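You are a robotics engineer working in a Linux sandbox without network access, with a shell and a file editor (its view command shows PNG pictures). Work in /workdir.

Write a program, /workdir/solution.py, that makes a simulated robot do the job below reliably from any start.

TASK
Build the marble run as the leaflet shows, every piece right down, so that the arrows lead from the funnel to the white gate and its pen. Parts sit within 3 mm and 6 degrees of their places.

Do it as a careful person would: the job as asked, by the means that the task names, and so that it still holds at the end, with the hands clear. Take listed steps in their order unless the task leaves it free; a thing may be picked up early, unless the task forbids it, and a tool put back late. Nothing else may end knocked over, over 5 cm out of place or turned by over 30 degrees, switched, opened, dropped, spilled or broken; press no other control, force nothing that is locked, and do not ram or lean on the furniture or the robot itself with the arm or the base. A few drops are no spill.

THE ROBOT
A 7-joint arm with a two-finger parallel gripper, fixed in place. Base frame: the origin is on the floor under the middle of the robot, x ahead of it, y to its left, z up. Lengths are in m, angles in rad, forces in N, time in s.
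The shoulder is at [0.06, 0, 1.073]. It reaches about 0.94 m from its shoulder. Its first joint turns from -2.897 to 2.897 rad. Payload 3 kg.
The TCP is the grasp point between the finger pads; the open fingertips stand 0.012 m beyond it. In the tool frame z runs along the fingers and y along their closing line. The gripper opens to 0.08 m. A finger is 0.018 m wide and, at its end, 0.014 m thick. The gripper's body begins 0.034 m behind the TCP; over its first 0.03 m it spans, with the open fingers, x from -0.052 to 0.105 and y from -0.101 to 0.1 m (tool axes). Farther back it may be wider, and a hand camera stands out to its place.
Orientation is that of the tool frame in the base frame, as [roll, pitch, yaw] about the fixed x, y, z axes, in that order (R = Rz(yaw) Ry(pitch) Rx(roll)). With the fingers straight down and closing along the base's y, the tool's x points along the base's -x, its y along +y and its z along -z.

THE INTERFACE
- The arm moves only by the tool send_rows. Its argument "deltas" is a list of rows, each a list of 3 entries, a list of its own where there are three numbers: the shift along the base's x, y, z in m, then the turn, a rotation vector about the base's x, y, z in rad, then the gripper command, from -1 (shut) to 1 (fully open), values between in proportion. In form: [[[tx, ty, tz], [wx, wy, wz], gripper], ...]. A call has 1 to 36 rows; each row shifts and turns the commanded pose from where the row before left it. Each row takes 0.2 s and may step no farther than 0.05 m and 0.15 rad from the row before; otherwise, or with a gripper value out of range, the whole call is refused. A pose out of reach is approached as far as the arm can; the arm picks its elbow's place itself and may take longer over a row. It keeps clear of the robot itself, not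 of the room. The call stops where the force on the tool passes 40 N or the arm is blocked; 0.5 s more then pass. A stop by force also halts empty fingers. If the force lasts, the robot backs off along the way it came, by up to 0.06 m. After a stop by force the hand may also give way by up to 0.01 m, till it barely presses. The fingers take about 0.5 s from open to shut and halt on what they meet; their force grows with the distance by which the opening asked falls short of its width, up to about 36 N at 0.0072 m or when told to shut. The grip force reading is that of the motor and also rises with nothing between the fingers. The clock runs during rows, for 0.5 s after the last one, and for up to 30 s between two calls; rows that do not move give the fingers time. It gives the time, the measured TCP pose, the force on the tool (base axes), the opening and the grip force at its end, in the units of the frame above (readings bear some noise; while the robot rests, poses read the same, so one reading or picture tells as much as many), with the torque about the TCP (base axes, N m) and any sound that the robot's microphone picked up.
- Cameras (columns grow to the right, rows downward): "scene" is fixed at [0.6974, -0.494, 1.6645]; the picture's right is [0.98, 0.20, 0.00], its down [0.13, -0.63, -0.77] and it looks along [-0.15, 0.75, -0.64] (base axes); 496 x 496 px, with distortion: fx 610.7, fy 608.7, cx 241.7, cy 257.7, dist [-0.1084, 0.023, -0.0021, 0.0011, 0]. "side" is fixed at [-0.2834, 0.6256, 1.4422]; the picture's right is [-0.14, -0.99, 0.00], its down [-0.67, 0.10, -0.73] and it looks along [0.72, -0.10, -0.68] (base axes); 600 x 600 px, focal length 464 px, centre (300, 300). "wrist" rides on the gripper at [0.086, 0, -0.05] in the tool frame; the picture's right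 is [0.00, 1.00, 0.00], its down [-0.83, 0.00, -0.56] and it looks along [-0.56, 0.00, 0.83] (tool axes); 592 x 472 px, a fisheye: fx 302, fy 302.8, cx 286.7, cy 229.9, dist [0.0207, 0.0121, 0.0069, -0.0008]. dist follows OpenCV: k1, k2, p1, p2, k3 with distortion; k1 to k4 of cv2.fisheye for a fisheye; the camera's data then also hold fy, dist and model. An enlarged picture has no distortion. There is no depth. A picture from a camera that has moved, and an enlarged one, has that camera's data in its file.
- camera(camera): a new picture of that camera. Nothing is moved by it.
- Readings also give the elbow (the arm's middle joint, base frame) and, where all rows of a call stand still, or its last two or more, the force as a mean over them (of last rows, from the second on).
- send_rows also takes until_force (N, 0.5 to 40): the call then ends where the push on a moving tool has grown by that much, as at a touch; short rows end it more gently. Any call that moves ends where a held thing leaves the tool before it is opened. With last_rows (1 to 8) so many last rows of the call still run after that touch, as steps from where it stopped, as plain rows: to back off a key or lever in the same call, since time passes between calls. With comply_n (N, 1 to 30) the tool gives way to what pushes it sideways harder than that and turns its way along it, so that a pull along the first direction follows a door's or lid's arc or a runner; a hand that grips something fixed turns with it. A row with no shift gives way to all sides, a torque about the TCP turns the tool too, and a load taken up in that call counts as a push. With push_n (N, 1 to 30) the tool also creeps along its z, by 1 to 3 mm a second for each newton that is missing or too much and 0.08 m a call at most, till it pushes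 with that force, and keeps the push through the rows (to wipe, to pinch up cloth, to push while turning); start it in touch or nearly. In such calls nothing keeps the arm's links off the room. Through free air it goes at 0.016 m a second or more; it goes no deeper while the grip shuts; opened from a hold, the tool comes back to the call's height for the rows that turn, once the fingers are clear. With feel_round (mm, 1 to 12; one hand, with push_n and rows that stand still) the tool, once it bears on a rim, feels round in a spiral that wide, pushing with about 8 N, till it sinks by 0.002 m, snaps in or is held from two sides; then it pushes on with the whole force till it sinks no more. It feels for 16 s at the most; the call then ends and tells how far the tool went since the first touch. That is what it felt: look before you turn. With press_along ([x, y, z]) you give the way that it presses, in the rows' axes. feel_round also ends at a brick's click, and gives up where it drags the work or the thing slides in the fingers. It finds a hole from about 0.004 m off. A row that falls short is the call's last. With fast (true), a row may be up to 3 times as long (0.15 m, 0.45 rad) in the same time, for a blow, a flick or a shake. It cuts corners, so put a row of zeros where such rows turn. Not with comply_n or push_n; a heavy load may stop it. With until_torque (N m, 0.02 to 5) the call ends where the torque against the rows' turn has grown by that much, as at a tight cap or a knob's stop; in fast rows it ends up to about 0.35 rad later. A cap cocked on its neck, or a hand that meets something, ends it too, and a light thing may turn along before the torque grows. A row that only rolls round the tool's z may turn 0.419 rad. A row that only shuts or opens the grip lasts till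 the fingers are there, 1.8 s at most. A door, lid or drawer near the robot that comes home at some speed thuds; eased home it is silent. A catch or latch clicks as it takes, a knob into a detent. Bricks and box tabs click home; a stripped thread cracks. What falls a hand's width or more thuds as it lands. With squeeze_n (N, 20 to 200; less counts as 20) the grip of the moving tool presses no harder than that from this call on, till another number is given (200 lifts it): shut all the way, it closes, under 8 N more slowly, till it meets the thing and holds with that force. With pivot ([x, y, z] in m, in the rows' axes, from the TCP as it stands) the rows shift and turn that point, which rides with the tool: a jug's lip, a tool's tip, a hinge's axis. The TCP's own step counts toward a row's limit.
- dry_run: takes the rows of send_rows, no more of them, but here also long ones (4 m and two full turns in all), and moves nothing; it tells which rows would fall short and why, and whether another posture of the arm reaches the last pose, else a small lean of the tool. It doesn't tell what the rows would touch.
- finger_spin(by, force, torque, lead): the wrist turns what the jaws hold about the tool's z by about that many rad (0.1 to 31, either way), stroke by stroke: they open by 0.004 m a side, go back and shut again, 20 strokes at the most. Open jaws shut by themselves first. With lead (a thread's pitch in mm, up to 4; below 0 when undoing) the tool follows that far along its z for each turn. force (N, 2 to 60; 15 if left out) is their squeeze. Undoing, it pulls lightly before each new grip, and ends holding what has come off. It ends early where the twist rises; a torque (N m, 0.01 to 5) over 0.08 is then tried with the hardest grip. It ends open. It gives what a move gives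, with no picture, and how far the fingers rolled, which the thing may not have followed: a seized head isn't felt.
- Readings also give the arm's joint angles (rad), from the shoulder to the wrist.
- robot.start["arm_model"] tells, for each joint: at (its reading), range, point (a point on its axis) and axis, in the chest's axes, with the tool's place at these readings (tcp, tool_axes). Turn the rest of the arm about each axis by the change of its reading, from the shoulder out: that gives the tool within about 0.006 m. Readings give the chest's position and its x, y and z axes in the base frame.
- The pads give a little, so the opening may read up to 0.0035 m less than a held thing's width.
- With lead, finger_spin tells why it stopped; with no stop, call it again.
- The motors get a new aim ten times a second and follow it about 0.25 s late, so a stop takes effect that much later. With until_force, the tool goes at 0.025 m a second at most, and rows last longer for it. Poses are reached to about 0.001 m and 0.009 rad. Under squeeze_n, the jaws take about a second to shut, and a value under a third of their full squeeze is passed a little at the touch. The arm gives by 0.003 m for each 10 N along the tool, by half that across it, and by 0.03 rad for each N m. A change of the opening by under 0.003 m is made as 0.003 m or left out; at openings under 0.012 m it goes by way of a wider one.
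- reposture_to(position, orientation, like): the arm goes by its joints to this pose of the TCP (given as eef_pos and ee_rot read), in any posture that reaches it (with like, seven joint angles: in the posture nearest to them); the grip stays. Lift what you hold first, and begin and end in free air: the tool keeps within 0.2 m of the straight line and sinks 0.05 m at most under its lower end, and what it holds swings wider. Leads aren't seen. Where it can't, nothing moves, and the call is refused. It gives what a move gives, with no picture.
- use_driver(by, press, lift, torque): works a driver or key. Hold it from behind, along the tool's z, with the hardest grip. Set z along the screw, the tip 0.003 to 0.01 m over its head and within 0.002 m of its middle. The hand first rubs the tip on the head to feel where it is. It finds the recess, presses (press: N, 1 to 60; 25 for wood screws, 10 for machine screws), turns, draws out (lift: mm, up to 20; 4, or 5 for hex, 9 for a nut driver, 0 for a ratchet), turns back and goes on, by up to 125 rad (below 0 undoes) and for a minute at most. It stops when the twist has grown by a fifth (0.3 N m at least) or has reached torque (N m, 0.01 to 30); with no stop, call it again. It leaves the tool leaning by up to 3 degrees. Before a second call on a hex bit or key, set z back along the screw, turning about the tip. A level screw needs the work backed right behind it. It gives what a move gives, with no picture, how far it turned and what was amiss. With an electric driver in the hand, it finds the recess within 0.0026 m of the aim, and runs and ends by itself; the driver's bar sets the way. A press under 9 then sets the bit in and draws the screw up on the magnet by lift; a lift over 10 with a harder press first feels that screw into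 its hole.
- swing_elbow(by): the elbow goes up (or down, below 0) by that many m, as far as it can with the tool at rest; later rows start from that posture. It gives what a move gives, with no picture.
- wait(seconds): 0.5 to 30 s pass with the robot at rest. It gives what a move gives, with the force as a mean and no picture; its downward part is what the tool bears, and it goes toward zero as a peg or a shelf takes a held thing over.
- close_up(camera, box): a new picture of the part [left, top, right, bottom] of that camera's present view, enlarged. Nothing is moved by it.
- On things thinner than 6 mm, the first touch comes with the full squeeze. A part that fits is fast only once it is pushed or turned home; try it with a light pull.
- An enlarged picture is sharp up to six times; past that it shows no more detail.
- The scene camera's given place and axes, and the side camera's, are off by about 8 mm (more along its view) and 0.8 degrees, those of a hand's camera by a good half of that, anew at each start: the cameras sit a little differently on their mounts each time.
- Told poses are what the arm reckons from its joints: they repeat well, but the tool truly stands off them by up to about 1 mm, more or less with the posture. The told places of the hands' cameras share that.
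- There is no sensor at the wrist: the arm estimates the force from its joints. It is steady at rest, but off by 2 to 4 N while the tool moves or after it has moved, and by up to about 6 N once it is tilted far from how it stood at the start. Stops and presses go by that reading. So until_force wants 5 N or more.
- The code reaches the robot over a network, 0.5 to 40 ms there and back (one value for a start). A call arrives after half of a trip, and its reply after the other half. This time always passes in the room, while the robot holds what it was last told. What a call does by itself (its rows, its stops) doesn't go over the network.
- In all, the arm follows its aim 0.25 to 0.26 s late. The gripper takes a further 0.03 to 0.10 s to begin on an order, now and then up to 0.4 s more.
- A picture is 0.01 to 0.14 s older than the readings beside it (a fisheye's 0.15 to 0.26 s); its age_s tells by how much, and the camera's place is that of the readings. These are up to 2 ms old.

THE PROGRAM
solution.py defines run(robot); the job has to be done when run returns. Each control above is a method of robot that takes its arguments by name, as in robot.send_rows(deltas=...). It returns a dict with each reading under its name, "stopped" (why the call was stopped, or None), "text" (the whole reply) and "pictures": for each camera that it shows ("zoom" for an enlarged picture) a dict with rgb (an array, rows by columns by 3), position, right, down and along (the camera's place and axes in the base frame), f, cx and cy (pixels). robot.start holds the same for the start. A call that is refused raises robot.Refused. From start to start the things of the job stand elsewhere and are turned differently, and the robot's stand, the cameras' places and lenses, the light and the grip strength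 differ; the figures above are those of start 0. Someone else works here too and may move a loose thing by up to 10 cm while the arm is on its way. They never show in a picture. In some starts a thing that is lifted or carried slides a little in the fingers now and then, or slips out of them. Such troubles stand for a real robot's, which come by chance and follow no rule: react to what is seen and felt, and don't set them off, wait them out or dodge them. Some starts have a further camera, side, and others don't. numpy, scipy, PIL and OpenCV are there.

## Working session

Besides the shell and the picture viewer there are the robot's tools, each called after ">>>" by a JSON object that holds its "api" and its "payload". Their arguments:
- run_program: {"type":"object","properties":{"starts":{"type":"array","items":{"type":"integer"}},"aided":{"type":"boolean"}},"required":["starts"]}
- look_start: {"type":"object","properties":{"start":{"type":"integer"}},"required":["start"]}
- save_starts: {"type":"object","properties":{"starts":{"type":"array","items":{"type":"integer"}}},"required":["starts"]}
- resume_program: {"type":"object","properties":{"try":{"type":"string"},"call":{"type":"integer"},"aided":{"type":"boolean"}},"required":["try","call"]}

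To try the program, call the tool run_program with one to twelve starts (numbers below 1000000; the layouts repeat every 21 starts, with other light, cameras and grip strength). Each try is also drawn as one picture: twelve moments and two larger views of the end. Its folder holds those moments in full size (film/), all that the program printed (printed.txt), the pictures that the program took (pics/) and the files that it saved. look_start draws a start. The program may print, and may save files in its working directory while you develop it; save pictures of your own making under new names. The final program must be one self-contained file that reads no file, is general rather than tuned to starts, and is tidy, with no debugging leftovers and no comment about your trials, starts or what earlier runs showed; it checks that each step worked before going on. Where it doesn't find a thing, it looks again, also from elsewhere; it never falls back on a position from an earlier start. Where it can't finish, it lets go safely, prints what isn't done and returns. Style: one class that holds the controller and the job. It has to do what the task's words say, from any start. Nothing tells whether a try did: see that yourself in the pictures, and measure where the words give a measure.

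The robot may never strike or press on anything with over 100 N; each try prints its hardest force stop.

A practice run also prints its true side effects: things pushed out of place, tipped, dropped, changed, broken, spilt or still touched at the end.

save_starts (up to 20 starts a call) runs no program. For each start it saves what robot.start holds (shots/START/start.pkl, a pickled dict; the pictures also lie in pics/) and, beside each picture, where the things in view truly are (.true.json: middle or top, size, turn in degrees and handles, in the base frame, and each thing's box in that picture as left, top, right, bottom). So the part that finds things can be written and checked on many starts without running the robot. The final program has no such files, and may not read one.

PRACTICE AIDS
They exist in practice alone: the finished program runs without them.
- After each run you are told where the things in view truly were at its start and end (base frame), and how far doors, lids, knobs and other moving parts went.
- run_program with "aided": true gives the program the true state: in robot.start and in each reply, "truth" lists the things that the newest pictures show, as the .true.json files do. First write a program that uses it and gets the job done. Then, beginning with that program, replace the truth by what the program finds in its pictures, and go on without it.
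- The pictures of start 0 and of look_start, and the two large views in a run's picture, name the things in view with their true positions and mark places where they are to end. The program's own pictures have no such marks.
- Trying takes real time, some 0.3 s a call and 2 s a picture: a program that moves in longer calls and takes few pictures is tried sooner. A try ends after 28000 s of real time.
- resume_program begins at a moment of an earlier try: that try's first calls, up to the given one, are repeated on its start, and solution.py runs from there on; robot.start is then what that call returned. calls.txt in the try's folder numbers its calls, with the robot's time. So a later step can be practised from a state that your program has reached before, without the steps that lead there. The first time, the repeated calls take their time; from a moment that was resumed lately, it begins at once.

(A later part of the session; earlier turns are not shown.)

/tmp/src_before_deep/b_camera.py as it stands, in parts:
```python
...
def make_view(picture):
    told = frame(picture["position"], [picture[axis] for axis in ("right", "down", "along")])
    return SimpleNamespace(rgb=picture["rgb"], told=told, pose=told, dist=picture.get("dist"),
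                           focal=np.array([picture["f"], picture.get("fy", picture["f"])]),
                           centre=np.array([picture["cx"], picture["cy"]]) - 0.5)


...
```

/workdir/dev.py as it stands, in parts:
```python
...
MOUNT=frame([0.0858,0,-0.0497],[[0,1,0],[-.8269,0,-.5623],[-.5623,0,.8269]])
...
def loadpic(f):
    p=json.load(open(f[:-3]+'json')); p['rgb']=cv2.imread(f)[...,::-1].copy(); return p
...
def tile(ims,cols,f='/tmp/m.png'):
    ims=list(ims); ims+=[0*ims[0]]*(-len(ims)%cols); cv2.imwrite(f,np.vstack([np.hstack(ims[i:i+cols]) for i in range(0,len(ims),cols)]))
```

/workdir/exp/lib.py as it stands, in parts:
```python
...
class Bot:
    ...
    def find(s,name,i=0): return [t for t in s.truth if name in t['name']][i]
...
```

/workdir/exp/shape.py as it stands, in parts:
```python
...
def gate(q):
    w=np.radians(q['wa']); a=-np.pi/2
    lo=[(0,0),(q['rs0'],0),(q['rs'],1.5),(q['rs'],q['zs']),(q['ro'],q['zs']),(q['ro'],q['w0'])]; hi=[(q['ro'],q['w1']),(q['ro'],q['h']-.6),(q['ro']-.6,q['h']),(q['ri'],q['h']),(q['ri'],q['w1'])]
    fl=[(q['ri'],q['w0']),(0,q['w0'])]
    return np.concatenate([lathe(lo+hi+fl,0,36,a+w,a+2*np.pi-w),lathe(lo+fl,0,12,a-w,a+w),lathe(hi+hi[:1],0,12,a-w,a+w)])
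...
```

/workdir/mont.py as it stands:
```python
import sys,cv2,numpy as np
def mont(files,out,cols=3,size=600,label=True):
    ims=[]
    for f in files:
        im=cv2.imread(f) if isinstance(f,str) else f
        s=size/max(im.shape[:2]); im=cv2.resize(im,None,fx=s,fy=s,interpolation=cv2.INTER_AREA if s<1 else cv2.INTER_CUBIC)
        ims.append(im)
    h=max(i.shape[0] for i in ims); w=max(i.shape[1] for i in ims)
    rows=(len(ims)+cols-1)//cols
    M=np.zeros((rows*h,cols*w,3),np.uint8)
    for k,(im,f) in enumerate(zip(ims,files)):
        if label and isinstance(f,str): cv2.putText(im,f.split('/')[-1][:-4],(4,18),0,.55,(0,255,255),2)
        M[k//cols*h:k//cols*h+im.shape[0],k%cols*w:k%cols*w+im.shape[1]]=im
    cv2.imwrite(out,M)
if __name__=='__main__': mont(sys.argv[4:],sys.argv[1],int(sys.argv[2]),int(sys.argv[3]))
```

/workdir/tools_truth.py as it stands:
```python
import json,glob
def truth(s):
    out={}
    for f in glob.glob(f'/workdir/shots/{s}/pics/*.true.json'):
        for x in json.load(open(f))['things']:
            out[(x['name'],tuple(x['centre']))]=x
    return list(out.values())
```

View /tmp/m.png

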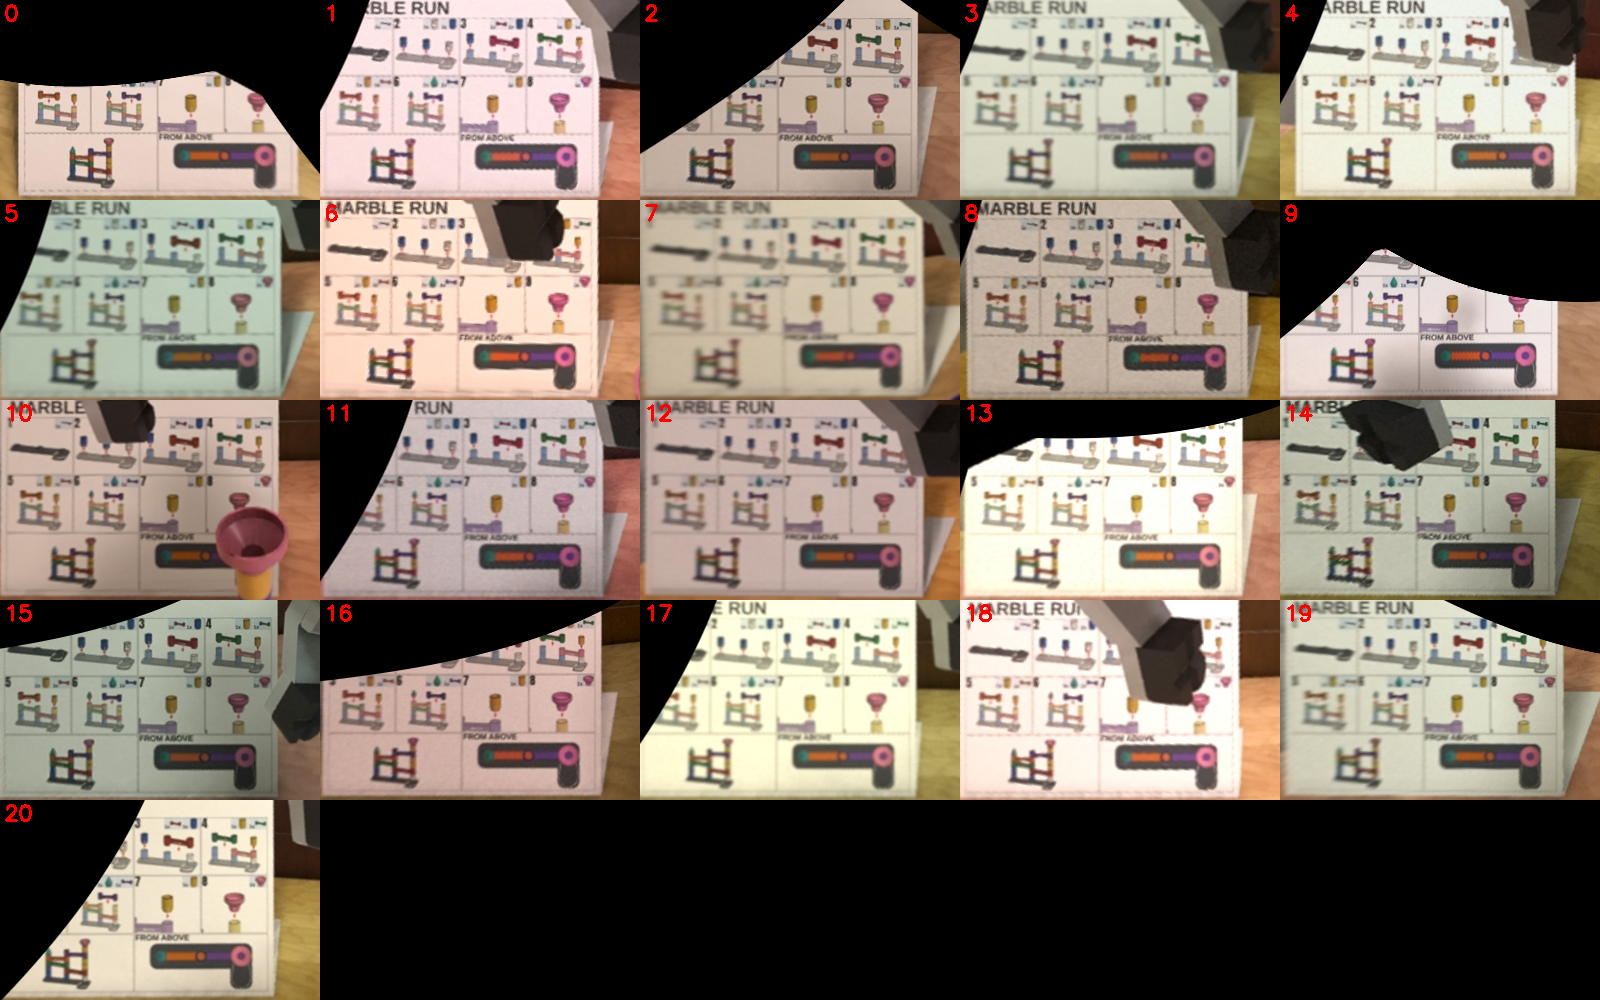

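>>> {"api": "run_program", "payload": {"starts": [321,322,323,325,326,327,329,330,333,40009,777013,123447]}}

```text
start 321: the program ran to its end; ended at 1114 s after 832 calls; force stops 0; side effects: none; picture: runs/033_start321/film.png
truly, at the start (base frame, m): marble run base middle [0.331, 0.503, 0.765], turned -39.0 degrees; blue marble tube middle [0.134, 0.424, 0.765], turned 140.0 degrees; blue marble tube middle [0.076, 0.646, 0.778], turned 120.0 degrees; white marble gate middle [0.351, 0.326, 0.778], turned -12.0 degrees; blue marble tube middle [0.065, 0.802, 0.772], turned -147.0 degrees; red marble chute middle [0.601, 0.438, 0.778], turned -48.0 degrees; green marble chute middle [0.201, 0.756, 0.778], turned -39.0 degrees; yellow marble tube middle [0.463, 0.302, 0.778], turned -160.0 degrees; orange marble chute middle [0.16, 0.704, 0.778], turned -39.0 degrees; yellow marble tube middle [0.528, 0.138, 0.772], turned 5.0 degrees; purple marble chute middle [0.564, 0.381, 0.778], turned -39.0 degrees; teal marble spire middle [0.0, 0.597, 0.78], turned 27.0 degrees; yellow marble tube middle [0.475, 0.361, 0.778], turned -39.0 degrees; pink marble funnel middle [0.541, 0.306, 0.777], turned -39.0 degrees
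truly, at the end (base frame, m): marble run base middle [0.33, 0.503, 0.765], turned -39.0 degrees; blue marble tube middle [0.258, 0.6, 0.828], turned 147.0 degrees; blue marble tube middle [0.257, 0.6, 0.79], turned 103.0 degrees; white marble gate middle [0.44, 0.453, 0.79], turned -40.0 degrees; blue marble tube middle [0.348, 0.527, 0.79], turned -126.0 degrees; red marble chute middle [0.394, 0.49, 0.828], turned -39.0 degrees; green marble chute middle [0.303, 0.564, 0.866], turned -39.0 degrees; yellow marble tube middle [0.44, 0.454, 0.904], turned 160.0 degrees; orange marble chute middle [0.303, 0.564, 0.905], turned 141.0 degrees; yellow marble tube middle [0.44, 0.454, 0.981], turned 61.0 degrees; purple marble chute middle [0.395, 0.491, 0.943], turned 141.0 degrees; teal marble spire middle [0.257, 0.601, 0.945], turned 8.0 degrees; yellow marble tube middle [0.44, 0.453, 0.866], turned -86.0 degrees; pink marble funnel middle [0.44, 0.454, 1.019], turned -80.0 degrees; blue work board middle [0.335, 0.509, 0.751], turned -39.0 degrees
The marble run is built.

start 322: the program ran to its end; ended at 1206 s after 882 calls; force stops 0; side effects: none; picture: runs/033_start322/film.png
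truly, at the start (base frame, m): marble run base middle [0.455, 0.327, 0.756], turned -52.0 degrees; blue marble tube middle [0.293, 0.296, 0.769], turned -50.0 degrees; blue marble tube middle [0.586, 0.386, 0.769], turned -63.0 degrees; white marble gate middle [0.457, 0.085, 0.769], turned -96.0 degrees; blue marble tube middle [0.232, 0.658, 0.763], turned 67.0 degrees; red marble chute middle [0.714, 0.22, 0.769], turned 93.0 degrees; green marble chute middle [0.394, 0.6, 0.769], turned -52.0 degrees; yellow marble tube middle [0.443, 0.177, 0.769], turned -142.0 degrees; orange marble chute middle [0.273, 0.502, 0.769], turned 25.0 degrees; yellow marble tube middle [0.615, -0.09, 0.763], turned 5.0 degrees; purple marble chute middle [0.652, 0.161, 0.769], turned -52.0 degrees; teal marble spire middle [0.398, 0.223, 0.771], turned -34.0 degrees; yellow marble tube middle [0.66, 0.353, 0.763], turned 44.0 degrees; pink marble funnel middle [0.575, 0.128, 0.768], turned 173.0 degrees
truly, at the end (base frame, m): marble run base middle [0.455, 0.327, 0.756], turned -52.0 degrees; blue marble tube middle [0.409, 0.429, 0.779], turned -167.0 degrees; blue marble tube middle [0.476, 0.344, 0.779], turned -14.0 degrees; white marble gate middle [0.543, 0.26, 0.779], turned -52.0 degrees; blue marble tube middle [0.409, 0.429, 0.814], turned 32.0 degrees; red marble chute middle [0.509, 0.302, 0.814], turned -52.0 degrees; green marble chute middle [0.442, 0.387, 0.85], turned -52.0 degrees; yellow marble tube middle [0.543, 0.26, 0.85], turned 145.0 degrees; orange marble chute middle [0.442, 0.387, 0.885], turned 129.0 degrees; yellow marble tube middle [0.543, 0.26, 0.955], turned -33.0 degrees; purple marble chute middle [0.509, 0.302, 0.92], turned 128.0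 degrees; teal marble spire middle [0.409, 0.43, 0.922], turned -83.0 degrees; yellow marble tube middle [0.542, 0.26, 0.885], turned 5.0 degrees; pink marble funnel middle [0.543, 0.26, 0.989], turned 119.0 degrees; blue work board middle [0.46, 0.331, 0.744], turned -52.0 degrees
Setback: the blue tube isn't in the hand.
The marble run is built.

start 323: the program ran to its end; ended at 1126 s after 831 calls; force stops 0; side effects: none; picture: runs/033_start323/film.png
truly, at the start (base frame, m): marble run base middle [0.407, 0.433, 0.755], turned -39.0 degrees; blue marble tube middle [0.103, 0.524, 0.767], turned -105.0 degrees; blue marble tube middle [0.154, 0.592, 0.767], turned 79.0 degrees; white marble gate middle [0.511, 0.139, 0.761], turned -101.0 degrees; blue marble tube middle [0.22, 0.425, 0.767], turned 67.0 degrees; red marble chute middle [0.699, 0.443, 0.764], turned 28.0 degrees; green marble chute middle [0.27, 0.69, 0.767], turned -39.0 degrees; yellow marble tube middle [0.419, 0.211, 0.761], turned 54.0 degrees; orange marble chute middle [0.229, 0.639, 0.767], turned -39.0 degrees; yellow marble tube middle [0.372, 0.248, 0.761], turned -25.0 degrees; purple marble chute middle [0.647, 0.305, 0.767], turned -39.0 degrees; teal marble spire middle [0.123, 0.796, 0.752], turned 94.0 degrees; yellow marble tube middle [0.591, 0.451, 0.767], turned 68.0 degrees; pink marble funnel middle [0.625, 0.23, 0.766], turned -39.0 degrees; blue work board middle [0.411, 0.439, 0.742], turned -39.0 degrees
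truly, at the end (base frame, m): marble run base middle [0.407, 0.433, 0.755], turned -39.0 degrees; blue marble tube middle [0.341, 0.52, 0.812], turned -108.0 degrees; blue marble tube middle [0.424, 0.454, 0.777], turned 21.0 degrees; white marble gate middle [0.506, 0.388, 0.777], turned -39.0 degrees; blue marble tube middle [0.341, 0.52, 0.777], turned 36.0 degrees; red marble chute middle [0.465, 0.421, 0.812], turned -39.0 degrees; green marble chute middle [0.382, 0.487, 0.846], turned -39.0 degrees; yellow marble tube middle [0.507, 0.388, 0.95], turned -168.0 degrees; orange marble chute middle [0.383, 0.487, 0.881], turned 141.0 degrees; yellow marble tube middle [0.507, 0.388, 0.881], turned 38.0 degrees; purple marble chute middle [0.466, 0.421, 0.915], turned 141.0 degrees; teal marble spire middle [0.342, 0.52, 0.917], turned 53.0 degrees; yellow marble tube middle [0.506, 0.388, 0.846], turned 31.0 degrees; pink marble funnel middle [0.507, 0.388, 0.983], turned -80.0 degrees; blue work board middle [0.411, 0.439, 0.742], turned -39.0 degrees
Setback: the blue tube isn't where it was.
The marble run is built.

start 325: the program ran to its end; ended at 1079 s after 785 calls; force stops 0; side effects: none; picture: runs/033_start325/film.png
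truly, at the start (base frame, m): marble run base middle [0.652, 0.039, 0.756], turned 3.0 degrees; blue marble tube middle [0.469, 0.309, 0.762], turned 35.0 degrees; blue marble tube middle [0.629, 0.268, 0.768], turned -6.0 degrees; white marble gate middle [0.57, -0.199, 0.768], turned 35.0 degrees; blue marble tube middle [0.478, 0.244, 0.762], turned 157.0 degrees; red marble chute middle [0.862, -0.273, 0.765], turned -8.0 degrees; green marble chute middle [0.755, 0.208, 0.768], turned -85.0 degrees; yellow marble tube middle [0.533, -0.343, 0.762], turned -145.0 degrees; orange marble chute middle [0.69, 0.202, 0.768], turned -85.0 degrees; yellow marble tube middle [0.53, -0.268, 0.762], turned 136.0 degrees; purple marble chute middle [0.738, -0.314, 0.768], turned -85.0 degrees; teal marble spire middle [0.487, 0.164, 0.764], turned 67.0 degrees; yellow marble tube middle [0.807, -0.366, 0.768], turned -174.0 degrees; pink marble funnel middle [0.67, -0.35, 0.767], turned -85.0 degrees; blue work board middle [0.673, -0.06, 0.744], turned -85.0 degrees
truly, at the end (base frame, m): marble run base middle [0.653, 0.039, 0.756], turned 3.0 degrees; blue marble tube middle [0.55, 0.06, 0.811], turned 97.0 degrees; blue marble tube middle [0.652, 0.065, 0.778], turned 3.0 degrees; white marble gate middle [0.754, 0.07, 0.778], turned 3.0 degrees; blue marble tube middle [0.55, 0.06, 0.778], turned 133.0 degrees; red marble chute middle [0.703, 0.067, 0.811], turned 3.0 degrees; green marble chute middle [0.601, 0.062, 0.845], turned 3.0 degrees; yellow marble tube middle [0.754, 0.07, 0.945], turned -88.0 degrees; orange marble chute middle [0.601, 0.062, 0.878], turned -177.0 degrees; yellow marble tube middle [0.753, 0.07, 0.845], turned 135.0 degrees;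 purple marble chute middle [0.703, 0.068, 0.911], turned -177.0 degrees; teal marble spire middle [0.55, 0.059, 0.913], turned 74.0 degrees; yellow marble tube middle [0.754, 0.07, 0.878], turned 51.0 degrees; pink marble funnel middle [0.753, 0.07, 0.977], turned -80.0 degrees; blue work board middle [0.673, -0.06, 0.744], turned -85.0 degrees
The marble run is built.

start 326: the program ran to its end; ended at 1081 s after 797 calls; force stops 0; side effects: none; picture: runs/033_start326/film.png
truly, at the start (base frame, m): marble run base middle [0.691, -0.047, 0.751], turned -84.0 degrees; blue marble tube middle [0.565, 0.132, 0.763], turned 127.0 degrees; blue marble tube middle [0.648, 0.15, 0.763], turned -84.0 degrees; white marble gate middle [0.522, -0.238, 0.751], turned 99.0 degrees; blue marble tube middle [0.571, 0.057, 0.763], turned -96.0 degrees; red marble chute middle [0.904, -0.322, 0.761], turned -51.0 degrees; green marble chute middle [0.783, 0.222, 0.763], turned -84.0 degrees; yellow marble tube middle [0.567, -0.152, 0.763], turned -67.0 degrees; orange marble chute middle [0.665, 0.273, 0.763], turned 101.0 degrees; yellow marble tube middle [0.597, -0.456, 0.757], turned -30.0 degrees; purple marble chute middle [0.855, -0.152, 0.761], turned 149.0 degrees; teal marble spire middle [0.565, 0.341, 0.759], turned -119.0 degrees; yellow marble tube middle [0.764, -0.319, 0.763], turned -72.0 degrees; pink marble funnel middle [0.668, -0.304, 0.762], turned 118.0 degrees; blue work board middle [0.698, -0.046, 0.739], turned -84.0 degrees
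truly, at the end (base frame, m): marble run base middle [0.691, -0.047, 0.751], turned -84.0 degrees; blue marble tube middle [0.706, 0.057, 0.806], turned 57.0 degrees; blue marble tube middle [0.706, 0.057, 0.773], turned -122.0 degrees; white marble gate middle [0.728, -0.146, 0.773], turned -84.0 degrees; blue marble tube middle [0.717, -0.044, 0.773], turned -103.0 degrees; red marble chute middle [0.723, -0.095, 0.806], turned -84.0 degrees; green marble chute middle [0.711, 0.006, 0.84], turned -84.0 degrees; yellow marble tube middle [0.728, -0.146, 0.84], turned -73.0 degrees; orange marble chute middle [0.711, 0.006, 0.873], turned 96.0 degrees; yellow marble tube middle [0.728, -0.146, 0.939], turned -98.0 degrees; purple marble chute middle [0.722, -0.095, 0.906], turned 96.0 degrees; teal marble spire middle [0.706, 0.057, 0.908], turned 167.0 degrees; yellow marble tube middle [0.728, -0.146, 0.873], turned -153.0 degrees; pink marble funnel middle [0.728, -0.146, 0.972], turned 34.0 degrees; blue work board middle [0.699, -0.046, 0.739], turned -84.0 degrees; marble run leaflet middle [0.962, 0.238, 0.869], turned -90.0 degrees
The marble run is built.

start 327: the program ran to its end; ended at 1349 s after 997 calls; force stops 0; side effects: none; picture: runs/033_start327/film.png
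truly, at the start (base frame, m): marble run base middle [0.449, 0.484, 0.753], turned -42.0 degrees; blue marble tube middle [0.344, 0.363, 0.759], turned -30.0 degrees; blue marble tube middle [0.199, 0.652, 0.765], turned -69.0 degrees; white marble gate middle [0.448, 0.273, 0.759], turned -93.0 degrees; blue marble tube middle [0.225, 0.449, 0.753], turned -132.0 degrees; red marble chute middle [0.588, 0.584, 0.762], turned -127.0 degrees; green marble chute middle [0.286, 0.786, 0.765], turned -39.0 degrees; yellow marble tube middle [0.642, 0.158, 0.765], turned -75.0 degrees; orange marble chute middle [0.282, 0.699, 0.765], turned -42.0 degrees; yellow marble tube middle [0.539, 0.18, 0.759], turned -156.0 degrees; purple marble chute middle [0.658, 0.53, 0.762], turned -125.0 degrees; teal marble spire middle [0.155, 0.716, 0.767], turned -169.0 degrees; yellow marble tube middle [0.594, 0.367, 0.765], turned 74.0 degrees; pink marble funnel middle [0.656, 0.269, 0.764], turned -42.0 degrees
truly, at the end (base frame, m): marble run base middle [0.449, 0.484, 0.753], turned -42.0 degrees; blue marble tube middle [0.39, 0.572, 0.775], turned -76.0 degrees; blue marble tube middle [0.39, 0.572, 0.808], turned -133.0 degrees; white marble gate middle [0.543, 0.436, 0.775], turned -42.0 degrees; blue marble tube middle [0.466, 0.504, 0.775], turned 123.0 degrees; red marble chute middle [0.505, 0.47, 0.808], turned -41.0 degrees; green marble chute middle [0.429, 0.537, 0.842], turned -42.0 degrees; yellow marble tube middle [0.544, 0.435, 0.942], turned -138.0 degrees; orange marble chute middle [0.429, 0.537, 0.875], turned 138.0 degrees; yellow marble tube middle [0.543, 0.435, 0.875], turned -172.0 degrees; purple marble chute middle [0.505, 0.469, 0.909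], turned 139.0 degrees; teal marble spire middle [0.391, 0.572, 0.911], turned 146.0 degrees; yellow marble tube middle [0.543, 0.436, 0.842], turned 76.0 degrees; pink marble funnel middle [0.544, 0.436, 0.975], turned -82.0 degrees; blue work board middle [0.454, 0.489, 0.741], turned -42.0 degrees
Setback: the blue tube isn't in the hand.
Setback: the blue tube isn't in the hand.
The marble run is built.

start 329: the program ran to its end; ended at 1212 s after 868 calls; force stops 0; side effects: none; picture: runs/033_start329/film.png
truly, at the start (base frame, m): marble run base middle [0.385, 0.335, 0.757], turned 59.0 degrees; blue marble tube middle [0.089, 0.606, 0.764], turned -19.0 degrees; blue marble tube middle [0.244, 0.469, 0.77], turned -49.0 degrees; white marble gate middle [0.355, 0.104, 0.758], turned 120.0 degrees; blue marble tube middle [0.166, 0.449, 0.77], turned 16.0 degrees; red marble chute middle [0.633, 0.237, 0.77], turned 132.0 degrees; green marble chute middle [0.266, 0.664, 0.767], turned 149.0 degrees; yellow marble tube middle [0.434, 0.161, 0.77], turned -39.0 degrees; orange marble chute middle [0.261, 0.56, 0.77], turned -49.0 degrees; yellow marble tube middle [0.624, -0.033, 0.764], turned -159.0 degrees; purple marble chute middle [0.6, 0.173, 0.77], turned -49.0 degrees; teal marble spire middle [0.167, 0.653, 0.766], turned -36.0 degrees; yellow marble tube middle [0.537, 0.25, 0.77], turned -82.0 degrees; pink marble funnel middle [0.582, 0.099, 0.769], turned -51.0 degrees; blue work board middle [0.398, 0.338, 0.745], turned -49.0 degrees
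truly, at the end (base frame, m): marble run base middle [0.385, 0.335, 0.757], turned 59.0 degrees; blue marble tube middle [0.308, 0.258, 0.815], turned -52.0 degrees; blue marble tube middle [0.308, 0.258, 0.78], turned -1.0 degrees; white marble gate middle [0.418, 0.441, 0.78], turned 59.0 degrees; blue marble tube middle [0.362, 0.349, 0.78], turned -55.0 degrees; red marble chute middle [0.39, 0.395, 0.815], turned 59.0 degrees; green marble chute middle [0.335, 0.304, 0.85], turned 59.0 degrees; yellow marble tube middle [0.418, 0.441, 0.885], turned 19.0 degrees; orange marble chute middle [0.335, 0.304, 0.885], turned -121.0 degrees; yellow marble tube middle [0.417, 0.442, 0.955], turned -42.0 degrees; purple marble chute middle [0.39, 0.396, 0.92], turned -121.0 degrees; teal marble spire middle [0.307, 0.258, 0.922], turned 171.0 degrees; yellow marble tube middle [0.418, 0.441, 0.85], turned 116.0 degrees; pink marble funnel middle [0.417, 0.442, 0.989], turned -89.0 degrees; blue work board middle [0.398, 0.338, 0.745], turned -49.0 degrees
Setback: the pink funnel isn't in the hand.
The marble run is built.

start 330: the program ran to its end; ended at 1356 s after 975 calls; force stops 0; side effects: none; picture: runs/033_start330/film.png
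truly, at the start (base frame, m): marble run base middle [0.375, 0.354, 0.763], turned -41.0 degrees; blue marble tube middle [0.04, 0.49, 0.776], turned -73.0 degrees; blue marble tube middle [0.182, 0.538, 0.776], turned 83.0 degrees; white marble gate middle [0.509, 0.119, 0.776], turned 55.0 degrees; blue marble tube middle [0.155, 0.388, 0.776], turned -16.0 degrees; red marble chute middle [0.69, 0.021, 0.763], turned -135.0 degrees; green marble chute middle [0.293, 0.609, 0.776], turned -45.0 degrees; yellow marble tube middle [0.378, 0.18, 0.776], turned 46.0 degrees; orange marble chute middle [0.244, 0.561, 0.776], turned -45.0 degrees; yellow marble tube middle [0.492, 0.054, 0.776], turned -41.0 degrees; purple marble chute middle [0.519, 0.229, 0.776], turned -140.0 degrees; teal marble spire middle [0.195, 0.344, 0.778], turned 92.0 degrees; yellow marble tube middle [0.703, 0.311, 0.763], turned 139.0 degrees; pink marble funnel middle [0.589, 0.144, 0.775], turned -59.0 degrees; blue work board middle [0.4, 0.342, 0.749], turned -45.0 degrees
truly, at the end (base frame, m): marble run base middle [0.375, 0.354, 0.763], turned -41.0 degrees; blue marble tube middle [0.307, 0.453, 0.826], turned -112.0 degrees; blue marble tube middle [0.307, 0.453, 0.788], turned 110.0 degrees; white marble gate middle [0.481, 0.298, 0.788], turned -41.0 degrees; blue marble tube middle [0.394, 0.376, 0.788], turned -29.0 degrees; red marble chute middle [0.437, 0.337, 0.826], turned -42.0 degrees; green marble chute middle [0.35, 0.414, 0.864], turned -42.0 degrees; yellow marble tube middle [0.481, 0.299, 0.864], turned -4.0 degrees; orange marble chute middle [0.35, 0.414, 0.902], turned 138.0 degrees; yellow marble tube middle [0.481, 0.298, 0.902], turned -94.0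 degrees; purple marble chute middle [0.438, 0.337, 0.94], turned 138.0 degrees; teal marble spire middle [0.306, 0.453, 0.942], turned 50.0 degrees; yellow marble tube middle [0.481, 0.298, 0.978], turned -75.0 degrees; pink marble funnel middle [0.482, 0.298, 1.015], turned -99.0 degrees; blue work board middle [0.4, 0.342, 0.749], turned -45.0 degrees
Setback: the fingers met something on their way down.
The marble run is built.

start 333: the program ran to its end; ended at 1336 s after 930 calls; force stops 0; side effects: none; picture: runs/033_start333/film.png
truly, at the start (base frame, m): marble run base middle [0.513, -0.196, 0.751], turned 146.0 degrees; blue marble tube middle [0.451, 0.183, 0.764], turned 96.0 degrees; blue marble tube middle [0.511, 0.049, 0.764], turned -124.0 degrees; white marble gate middle [0.407, -0.351, 0.764], turned -148.0 degrees; blue marble tube middle [0.442, 0.091, 0.764], turned 160.0 degrees; red marble chute middle [0.695, -0.446, 0.762], turned 165.0 degrees; green marble chute middle [0.689, 0.063, 0.764], turned -95.0 degrees; yellow marble tube middle [0.402, -0.468, 0.764], turned 137.0 degrees; orange marble chute middle [0.617, 0.109, 0.764], turned -107.0 degrees; yellow marble tube middle [0.391, -0.597, 0.752], turned 176.0 degrees; purple marble chute middle [0.575, -0.454, 0.764], turned -95.0 degrees; teal marble spire middle [0.444, 0.0, 0.766], turned 30.0 degrees; yellow marble tube middle [0.703, -0.515, 0.758], turned -154.0 degrees; pink marble funnel middle [0.476, -0.443, 0.763], turned -179.0 degrees
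truly, at the end (base frame, m): marble run base middle [0.514, -0.196, 0.751], turned 146.0 degrees; blue marble tube middle [0.592, -0.28, 0.811], turned 42.0 degrees; blue marble tube middle [0.592, -0.281, 0.775], turned 125.0 degrees; white marble gate middle [0.406, -0.157, 0.775], turned 146.0 degrees; blue marble tube middle [0.499, -0.218, 0.775], turned 167.0 degrees; red marble chute middle [0.452, -0.188, 0.811], turned 146.0 degrees; green marble chute middle [0.546, -0.25, 0.848], turned 146.0 degrees; yellow marble tube middle [0.406, -0.157, 0.848], turned 124.0 degrees; orange marble chute middle [0.546, -0.25, 0.884], turned -34.0 degrees; yellow marble tube middle [0.406, -0.158, 0.957], turned 1.0 degrees; purple marble chute middle [0.453, -0.188, 0.921], turned -33.0 degrees; teal marble spire middle [0.592, -0.281, 0.923], turned -172.0 degrees; yellow marble tube middle [0.406, -0.158, 0.884], turned 9.0 degrees; pink marble funnel middle [0.406, -0.158, 0.992], turned 13.0 degrees; blue work board middle [0.556, -0.189, 0.738], turned -95.0 degrees
Setback: the blue tube isn't where it was.
Setback: the teal spire has slid too far in the hand.
The marble run is built.

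start 40009: the program ran to its end; ended at 1411 s after 1028 calls; force stops 0; side effects: none; picture: runs/033_start40009/film.png
truly, at the start (base frame, m): marble run base middle [0.435, 0.35, 0.762], turned -48.0 degrees; blue marble tube middle [0.167, 0.371, 0.762], turned 129.0 degrees; blue marble tube middle [0.317, 0.586, 0.774], turned 82.0 degrees; white marble gate middle [0.432, 0.164, 0.774], turned -151.0 degrees; blue marble tube middle [0.199, 0.472, 0.774], turned 151.0 degrees; red marble chute middle [0.699, 0.243, 0.772], turned -138.0 degrees; green marble chute middle [0.361, 0.646, 0.774], turned 135.0 degrees; yellow marble tube middle [0.468, 0.068, 0.769], turned -94.0 degrees; orange marble chute middle [0.18, 0.573, 0.774], turned -148.0 degrees; yellow marble tube middle [0.776, 0.076, 0.769], turned -6.0 degrees; purple marble chute middle [0.554, 0.426, 0.774], turned 125.0 degrees; teal marble spire middle [0.284, 0.228, 0.759], turned -160.0 degrees; yellow marble tube middle [0.677, 0.077, 0.774], turned 69.0 degrees; pink marble funnel middle [0.585, 0.165, 0.773], turned -43.0 degrees; blue work board middle [0.44, 0.355, 0.749], turned -48.0 degrees
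truly, at the end (base frame, m): marble run base middle [0.435, 0.351, 0.762], turned -48.0 degrees; blue marble tube middle [0.383, 0.451, 0.821], turned 58.0 degrees; blue marble tube middle [0.383, 0.451, 0.785], turned 86.0 degrees; white marble gate middle [0.529, 0.287, 0.785], turned -48.0 degrees; blue marble tube middle [0.456, 0.369, 0.785], turned 102.0 degrees; red marble chute middle [0.493, 0.328, 0.821], turned -48.0 degrees; green marble chute middle [0.42, 0.41, 0.857], turned -48.0 degrees; yellow marble tube middle [0.53, 0.287, 0.857], turned 3.0 degrees; orange marble chute middle [0.42, 0.41, 0.893], turned 132.0 degrees; yellow marble tube middle [0.529, 0.287, 0.965], turned -46.0 degrees; purple marble chute middle [0.493, 0.328, 0.929], turned 132.0 degrees; teal marble spire middle [0.384, 0.452, 0.931], turned 62.0 degrees; yellow marble tube middle [0.53, 0.287, 0.893], turned 27.0 degrees; pink marble funnel middle [0.529, 0.287, 1.0], turned -92.0 degrees; blue work board middle [0.44, 0.355, 0.749], turned -48.0 degrees; marble run leaflet middle [0.512, 0.728, 0.879], turned -39.0 degrees
Setback: the blue tube isn't in the hand.
The marble run is built.

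start 777013: the program ran to its end; ended at 1332 s after 978 calls; force stops 0; side effects: none; picture: runs/033_start777013/film.png
truly, at the start (base frame, m): marble run base middle [0.435, 0.367, 0.764], turned -45.0 degrees; blue marble tube middle [0.108, 0.509, 0.777], turned 128.0 degrees; blue marble tube middle [0.243, 0.495, 0.777], turned 53.0 degrees; white marble gate middle [0.392, 0.144, 0.765], turned 136.0 degrees; blue marble tube middle [0.235, 0.389, 0.777], turned -26.0 degrees; red marble chute middle [0.628, 0.372, 0.777], turned -29.0 degrees; green marble chute middle [0.341, 0.632, 0.777], turned -45.0 degrees; yellow marble tube middle [0.47, 0.077, 0.765], turned -53.0 degrees; orange marble chute middle [0.293, 0.584, 0.777], turned -45.0 degrees; yellow marble tube middle [0.626, -0.018, 0.771], turned 84.0 degrees; purple marble chute middle [0.732, 0.259, 0.774], turned -156.0 degrees; teal marble spire middle [0.137, 0.668, 0.761], turned -130.0 degrees; yellow marble tube middle [0.601, 0.221, 0.777], turned -108.0 degrees; pink marble funnel middle [0.616, 0.15, 0.776], turned -45.0 degrees; blue work board middle [0.44, 0.373, 0.752], turned -45.0 degrees
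truly, at the end (base frame, m): marble run base middle [0.434, 0.368, 0.764], turned -45.0 degrees; blue marble tube middle [0.376, 0.465, 0.823], turned 74.0 degrees; blue marble tube middle [0.376, 0.464, 0.787], turned 8.0 degrees; white marble gate middle [0.529, 0.311, 0.787], turned -47.0 degrees; blue marble tube middle [0.453, 0.388, 0.787], turned -73.0 degrees; red marble chute middle [0.491, 0.35, 0.823], turned -45.0 degrees; green marble chute middle [0.414, 0.427, 0.858], turned -45.0 degrees; yellow marble tube middle [0.529, 0.312, 0.964], turned -8.0 degrees; orange marble chute middle [0.414, 0.427, 0.894], turned 135.0 degrees; yellow marble tube middle [0.529, 0.312, 0.893], turned 72.0 degrees; purple marble chute middle [0.491, 0.35, 0.929], turned 135.0 degrees; teal marble spire middle [0.376, 0.465, 0.931], turned -68.0 degrees; yellow marble tube middle [0.529, 0.312, 0.858], turned -159.0 degrees; pink marble funnel middle [0.53, 0.311, 0.999], turned -75.0 degrees; blue work board middle [0.44, 0.373, 0.752], turned -45.0 degrees
Setback: the red chute isn't in the hand.
The marble run is built.

start 123447: the program ran to its end; ended at 1440 s after 1024 calls; force stops 0; side effects: none; picture: runs/033_start123447/film.png
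truly, at the start (base frame, m): marble run base middle [0.466, 0.333, 0.758], turned -52.0 degrees; blue marble tube middle [0.344, 0.3, 0.771], turned 78.0 degrees; blue marble tube middle [0.265, 0.627, 0.771], turned -175.0 degrees; white marble gate middle [0.482, 0.144, 0.771], turned 4.0 degrees; blue marble tube middle [0.198, 0.476, 0.771], turned -21.0 degrees; red marble chute middle [0.693, 0.295, 0.771], turned -49.0 degrees; green marble chute middle [0.399, 0.606, 0.771], turned -52.0 degrees; yellow marble tube middle [0.513, 0.052, 0.771], turned 36.0 degrees; orange marble chute middle [0.308, 0.549, 0.771], turned 29.0 degrees; yellow marble tube middle [0.578, -0.093, 0.758], turned 85.0 degrees; purple marble chute middle [0.782, 0.156, 0.769], turned -133.0 degrees; teal marble spire middle [0.295, 0.756, 0.755], turned -2.0 degrees; yellow marble tube middle [0.695, -0.019, 0.758], turned 33.0 degrees; pink marble funnel middle [0.623, 0.097, 0.77], turned -52.0 degrees
truly, at the end (base frame, m): marble run base middle [0.466, 0.333, 0.758], turned -52.0 degrees; blue marble tube middle [0.416, 0.444, 0.783], turned 65.0 degrees; blue marble tube middle [0.416, 0.444, 0.821], turned 132.0 degrees; white marble gate middle [0.561, 0.26, 0.783], turned -52.0 degrees; blue marble tube middle [0.488, 0.352, 0.783], turned -82.0 degrees; red marble chute middle [0.525, 0.306, 0.821], turned -51.0 degrees; green marble chute middle [0.452, 0.398, 0.859], turned -52.0 degrees; yellow marble tube middle [0.561, 0.261, 0.859], turned -28.0 degrees; orange marble chute middle [0.452, 0.398, 0.898], turned 128.0 degrees; yellow marble tube middle [0.562, 0.26, 0.974], turned -143.0 degrees; purple marble chute middle [0.525, 0.306, 0.936], turned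 129.0 degrees; teal marble spire middle [0.416, 0.444, 0.938], turned -169.0 degrees; yellow marble tube middle [0.561, 0.261, 0.898], turned -53.0 degrees; pink marble funnel middle [0.562, 0.26, 1.011], turned -100.0 degrees; blue work board middle [0.471, 0.338, 0.745], turned -52.0 degrees; marble run leaflet middle [0.571, 0.708, 0.874], turned -51.0 degrees
Setback: the yellow tube isn't in the hand.
Setback: the pink funnel isn't where it was.
The marble run is built.
```

```bash
cd /workdir; cat > /tmp/chk.py <<'EOF'
import numpy as np, itertools
# base x y z yaw | blue blue gate(yaw) blue red(yaw) green(yaw) yellow orange(yaw) yellow purple(yaw) spire yellow funnel
D={321:"330 503 765 -39|258 600 828,257 600 790,440 453 790 -40,348 527 790,394 490 828 -39,303 564 866 -39,440 454 904,303 564 905 141,440 454 981,395 491 943 141,257 601 945,440 453 866,440 454 1019",
322:"455 327 756 -52|409 429 779,476 344 779,543 260 779 -52,409 429 814,509 302 814 -52,442 387 850 -52,543 260 850,442 387 885 129,543 260 955,509 302 920 128,409 430 922,542 260 885,543 260 989",
323:"407 433 755 -39|341 520 812,424 454 777,506 388 777 -39,341 520 777,465 421 812 -39,382 487 846 -39,507 388 950,383 487 881 141,507 388 881,466 421 915 141,342 520 917,506 388 846,507 388 983",
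325:"653 39 756 3|550 60 811,652 65 778,754 70 778 3,550 60 778,703 67 811 3,601 62 845 3,754 70 945,601 62 878 -177,753 70 845,703 68 911 -177,550 59 913,754 70 878,753 70 977",
326:"691 -47 751 -84|706 57 806,706 57 773,728 -146 773 -84,717 -44 773,723 -95 806 -84,711 6 840 -84,728 -146 840,711 6 873 96,728 -146 939,722 -95 906 96,706 57 908,728 -146 873,728 -146 972",
327:"449 484 753 -42|390 572 775,390 572 808,543 436 775 -42,466 504 775,505 470 808 -41,429 537 842 -42,544 435 942,429 537 875 138,543 435 875,505 469 909 139,391 572 911,543 436 842,544 436 975",
329:"385 335 757 59|308 258 815,308 258 780,418 441 780 59,362 349 780,390 395 815 59,335 304 850 59,418 441 885,335 304 885 -121,417 442 955,390 396 920 -121,307 258 922,418 441 850,417 442 989",
330:"375 354 763 -41|307 453 826,307 453 788,481 298 788 -41,394 376 788,437 337 826 -42,350 414 864 -42,481 299 864,350 414 902 138,481 298 902,438 337 940 138,306 453 942,481 298 978,482 298 1015",
333:"514 -196 751 146|592 -280 811,592 -281 775,406 -157 775 146,499 -218 775,452 -188 811 146,546 -250 848 146,406 -157 848,546 -250 884 -34,406 -158 957,453 -188 921 -33,592 -281 923,406 -158 884,406 -158 992",
40009:"435 351 762 -48|383 451 821,383 451 785,529 287 785 -48,456 369 785,493 328 821 -48,420 410 857 -48,530 287 857,420 410 893 132,529 287 965,493 328 929 132,384 452 931,530 287 893,529 287 1000",
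777013:"434 368 764 -45|376 465 823,376 464 787,529 311 787 -47,453 388 787,491 350 823 -45,414 427 858 -45,529 312 964,414 427 894 135,529 312 893,491 350 929 135,376 465 931,529 312 858,530 311 999",
123447:"466 333 758 -52|416 444 783,416 444 821,561 260 783 -52,488 352 783,525 306 821 -51,452 398 859 -52,561 261 859,452 398 898 128,562 260 974,525 306 936 129,416 444 938,561 261 898,562 260 1011"}
B=[(-1,0),(0,0),(-1,1)];Yl=[(1,2),(1,3),(1,5)]
P=[(B,22.5,0),(B,22.5,0),([(1,0)],22.5,0),(B,22.5,0),([(.5,1)],22.5,0),([(-.5,2)],22.5,0),(Yl,22.5,0),([(-.5,3)],22.5,180),(Yl,22.5,0),([(.5,4)],22.5,180),([(-1,4)],24.5,0),(Yl,22.5,0),([(1,6)],21.5,0)]
for k,t in D.items():
    b,ps=t.split('|'); b=np.array(b.split(),float); ps=[np.array(p.split(),float) for p in ps.split(',')]
    s=np.linalg.norm(ps[2][:2]-max(ps[:2]+[ps[3]],key=lambda p:np.linalg.norm(p[:2]-ps[2][:2]))[:2])/220
    a=np.radians(b[3]); R=np.array([[np.cos(a),-np.sin(a),0],[np.sin(a),np.cos(a),0],[0,0,1]])
    e=[min((np.linalg.norm(b[:3]+s*R@[110*x,27.5,1+36*l+h]-p[:3]),(x,l)) for x,l in o) for p,(o,h,_) in zip(ps,P)]
    y=[abs((p[3]-b[3]-q[2]+180)%360-180) for p,q in zip(ps,P) if len(p)>3]
    print(k,'scale %.3f worst mm %.1f worst deg %.0f distinct places %d'%(s,max(e)[0],max(y),len({x[1] for x in e})))
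EOF
./py /tmp/chk.py; ./py mont.py /tmp/m.png 4 400 $(for d in runs/033_start*; do ls $d/film/11_*; done); cmp solution.py runs/033_start321/solution.py && echo same
```

```text
321 scale 1.067 worst mm 2.5 worst deg 1 distinct places 13
322 scale 0.980 worst mm 1.7 worst deg 1 distinct places 13
323 scale 0.960 worst mm 1.9 worst deg 0 distinct places 13
325 scale 0.928 worst mm 1.0 worst deg 0 distinct places 13
326 scale 0.928 worst mm 1.3 worst deg 0 distinct places 13
327 scale 0.930 worst mm 2.3 worst deg 1 distinct places 13
329 scale 0.971 worst mm 1.8 worst deg 0 distinct places 13
330 scale 1.059 worst mm 1.9 worst deg 1 distinct places 13
333 scale 1.016 worst mm 2.0 worst deg 1 distinct places 13
40009 scale 0.998 worst mm 2.3 worst deg 0 distinct places 13
777013 scale 0.987 worst mm 2.0 worst deg 2 distinct places 13
123447 scale 1.065 worst mm 2.4 worst deg 1 distinct places 13
same
```

View /tmp/m.png

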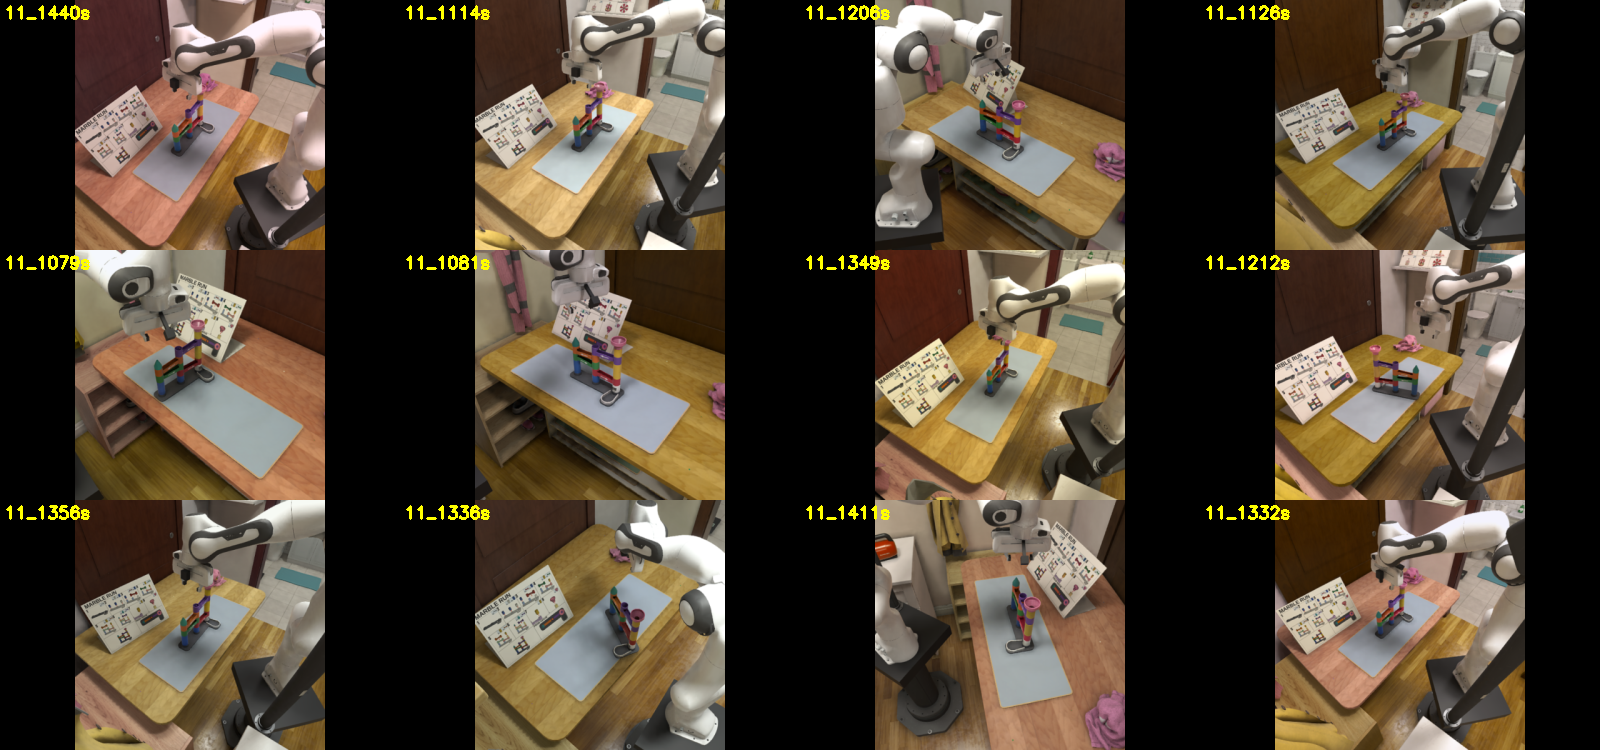

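```bash
cd /workdir && cat > /tmp/t3.py <<'EOF'
from dev import *
d='/workdir/runs/033_start330'
F=sorted(glob.glob(d+'/pics/*.png'),key=lambda f:int(f.split('/')[-1].split('_')[0]))
K=''.join(f.split('_')[-1][0] for f in F); i=K.find('wwwwwwww',30); print(i,[f.split('/')[-1] for f in F[i-5:i+14]])
ims=[cv2.resize(cv2.imread(F[j]),(380,380)) for j in (i-2,i-1,i+11,i+12)]
for j in (i-1,i+12):
    t=make_view(loadpic(F[j])).told@inv(MOUNT); print(t[:3,3],t[:3,2],t[:3,1])
tile(ims,4)
EOF
./py /tmp/t3.py
```

```text
189 ['904_wrist.png', '906_zoom.png', '910_wrist.png', '912_zoom.png', '917_zoom.png', '928_wrist.png', '932_wrist.png', '936_wrist.png', '940_wrist.png', '944_wrist.png', '948_wrist.png', '953_wrist.png', '957_wrist.png', '961_wrist.png', '963_zoom.png', '968_wrist.png', '970_zoom.png', '974_wrist.png', '976_zoom.png']
[0.588 0.143 0.84 ] [-0.005 -0.09  -0.996] [-0.998  0.064 -0.001]
[0.527 0.127 0.921] [ 0.096  0.028 -0.995] [-0.268  0.963  0.001]
```

View /tmp/m.png

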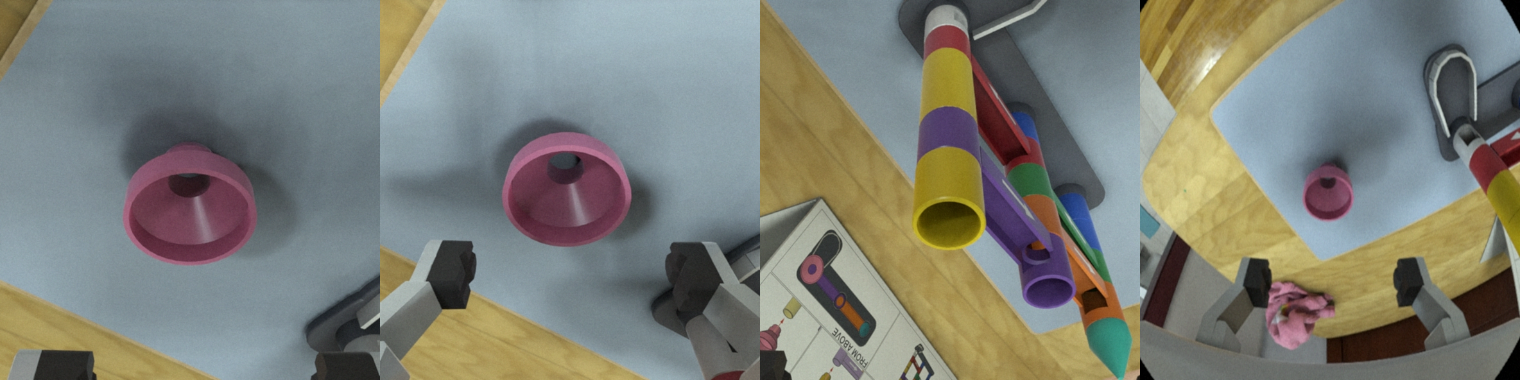

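```bash
cd /workdir && sed -n '913,927p;977,988p' runs/033_start330/calls.txt | tr '\n' ';'; cat > /tmp/t3.py <<'EOF'
from dev import *
d='/workdir/runs/033_start330'
F=sorted(glob.glob(d+'/pics/*.png'),key=lambda f:int(f.split('/')[-1].split('_')[0]))
for j in (188,203,204):
    t=make_view(loadpic(F[j])).told@inv(MOUNT); print(F[j][-14:],t[:3,3],t[:3,2],t[:3,1])
EOF
echo; ./py /tmp/t3.py
```

```text
913 1277.0 s wait;914 1277.0 s close_up;915 1281.8 s send_rows;916 1282.5 s send_rows;917 1283.6 s wait;918 1283.6 s camera;919 1284.6 s wait;920 1284.7 s close_up;921 1287.9 s send_rows;922 1288.6 s send_rows;923 1289.7 s wait;924 1289.7 s camera;925 1290.7 s wait;926 1290.8 s close_up;927 1294.1 s send_rows;
s/917_zoom.png [0.588 0.143 0.84 ] [-0.005 -0.09  -0.996] [-0.998  0.064 -0.001]
/980_wrist.png [0.582 0.079 0.921] [ 0.008  0.101 -0.995] [-0.994  0.108  0.003]
s/982_zoom.png [0.582 0.079 0.921] [ 0.008  0.101 -0.995] [-0.994  0.108  0.003]
```

```bash
cd /workdir && cat > /tmp/t3.py <<'EOF'
from dev import *
d='/workdir/runs/033_start330'
F=sorted(glob.glob(d+'/pics/*.png'),key=lambda f:int(f.split('/')[-1].split('_')[0]))
for j in (188,205,206):
    t=make_view(loadpic(F[j])).told@inv(MOUNT); print(F[j][-14:],t[:3,3]*1e3,t[:3,2],t[:3,1])
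EOF
./py /tmp/t3.py; grep -n "" runs/033_start330/calls.txt | awk -F: '{print $2}' | awk '{a[NR]=$0} END{for(i=855;i<=885;i++) printf "%s; ", a[i]}'
```

```text
s/917_zoom.png [588.495 143.431 840.407] [-0.005 -0.09  -0.996] [-0.998  0.064 -0.001]
s/987_zoom.png [588.912 143.508 840.596] [-0.001 -0.007 -1.   ] [-0.808 -0.589  0.005]
s/997_zoom.png [ 440.846  300.063 1070.272] [ 0.001 -0.    -1.   ] [-0.997  0.071 -0.001]
855 1196.7 s camera; 856 1197.8 s wait; 857 1197.8 s close_up; 858 1201.3 s send_rows; 859 1203.0 s send_rows; 860 1203.8 s send_rows; 861 1204.8 s wait; 862 1204.8 s close_up; 863 1205.6 s send_rows; 864 1206.3 s send_rows; 865 1207.0 s send_rows; 866 1207.8 s send_rows; 867 1208.5 s send_rows; 868 1211.6 s send_rows; 869 1212.6 s send_rows; 870 1217.2 s send_rows; 871 1218.1 s send_rows; 872 1219.1 s wait; 873 1219.1 s camera; 874 1222.2 s send_rows; 875 1222.9 s send_rows; 876 1223.9 s wait; 877 1223.9 s camera; 878 1227.0 s send_rows; 879 1227.7 s send_rows; 880 1228.7 s wait; 881 1228.7 s camera; 882 1231.8 s send_rows; 883 1232.6 s send_rows; 884 1233.6 s wait; 885 1233.7 s camera; 
```

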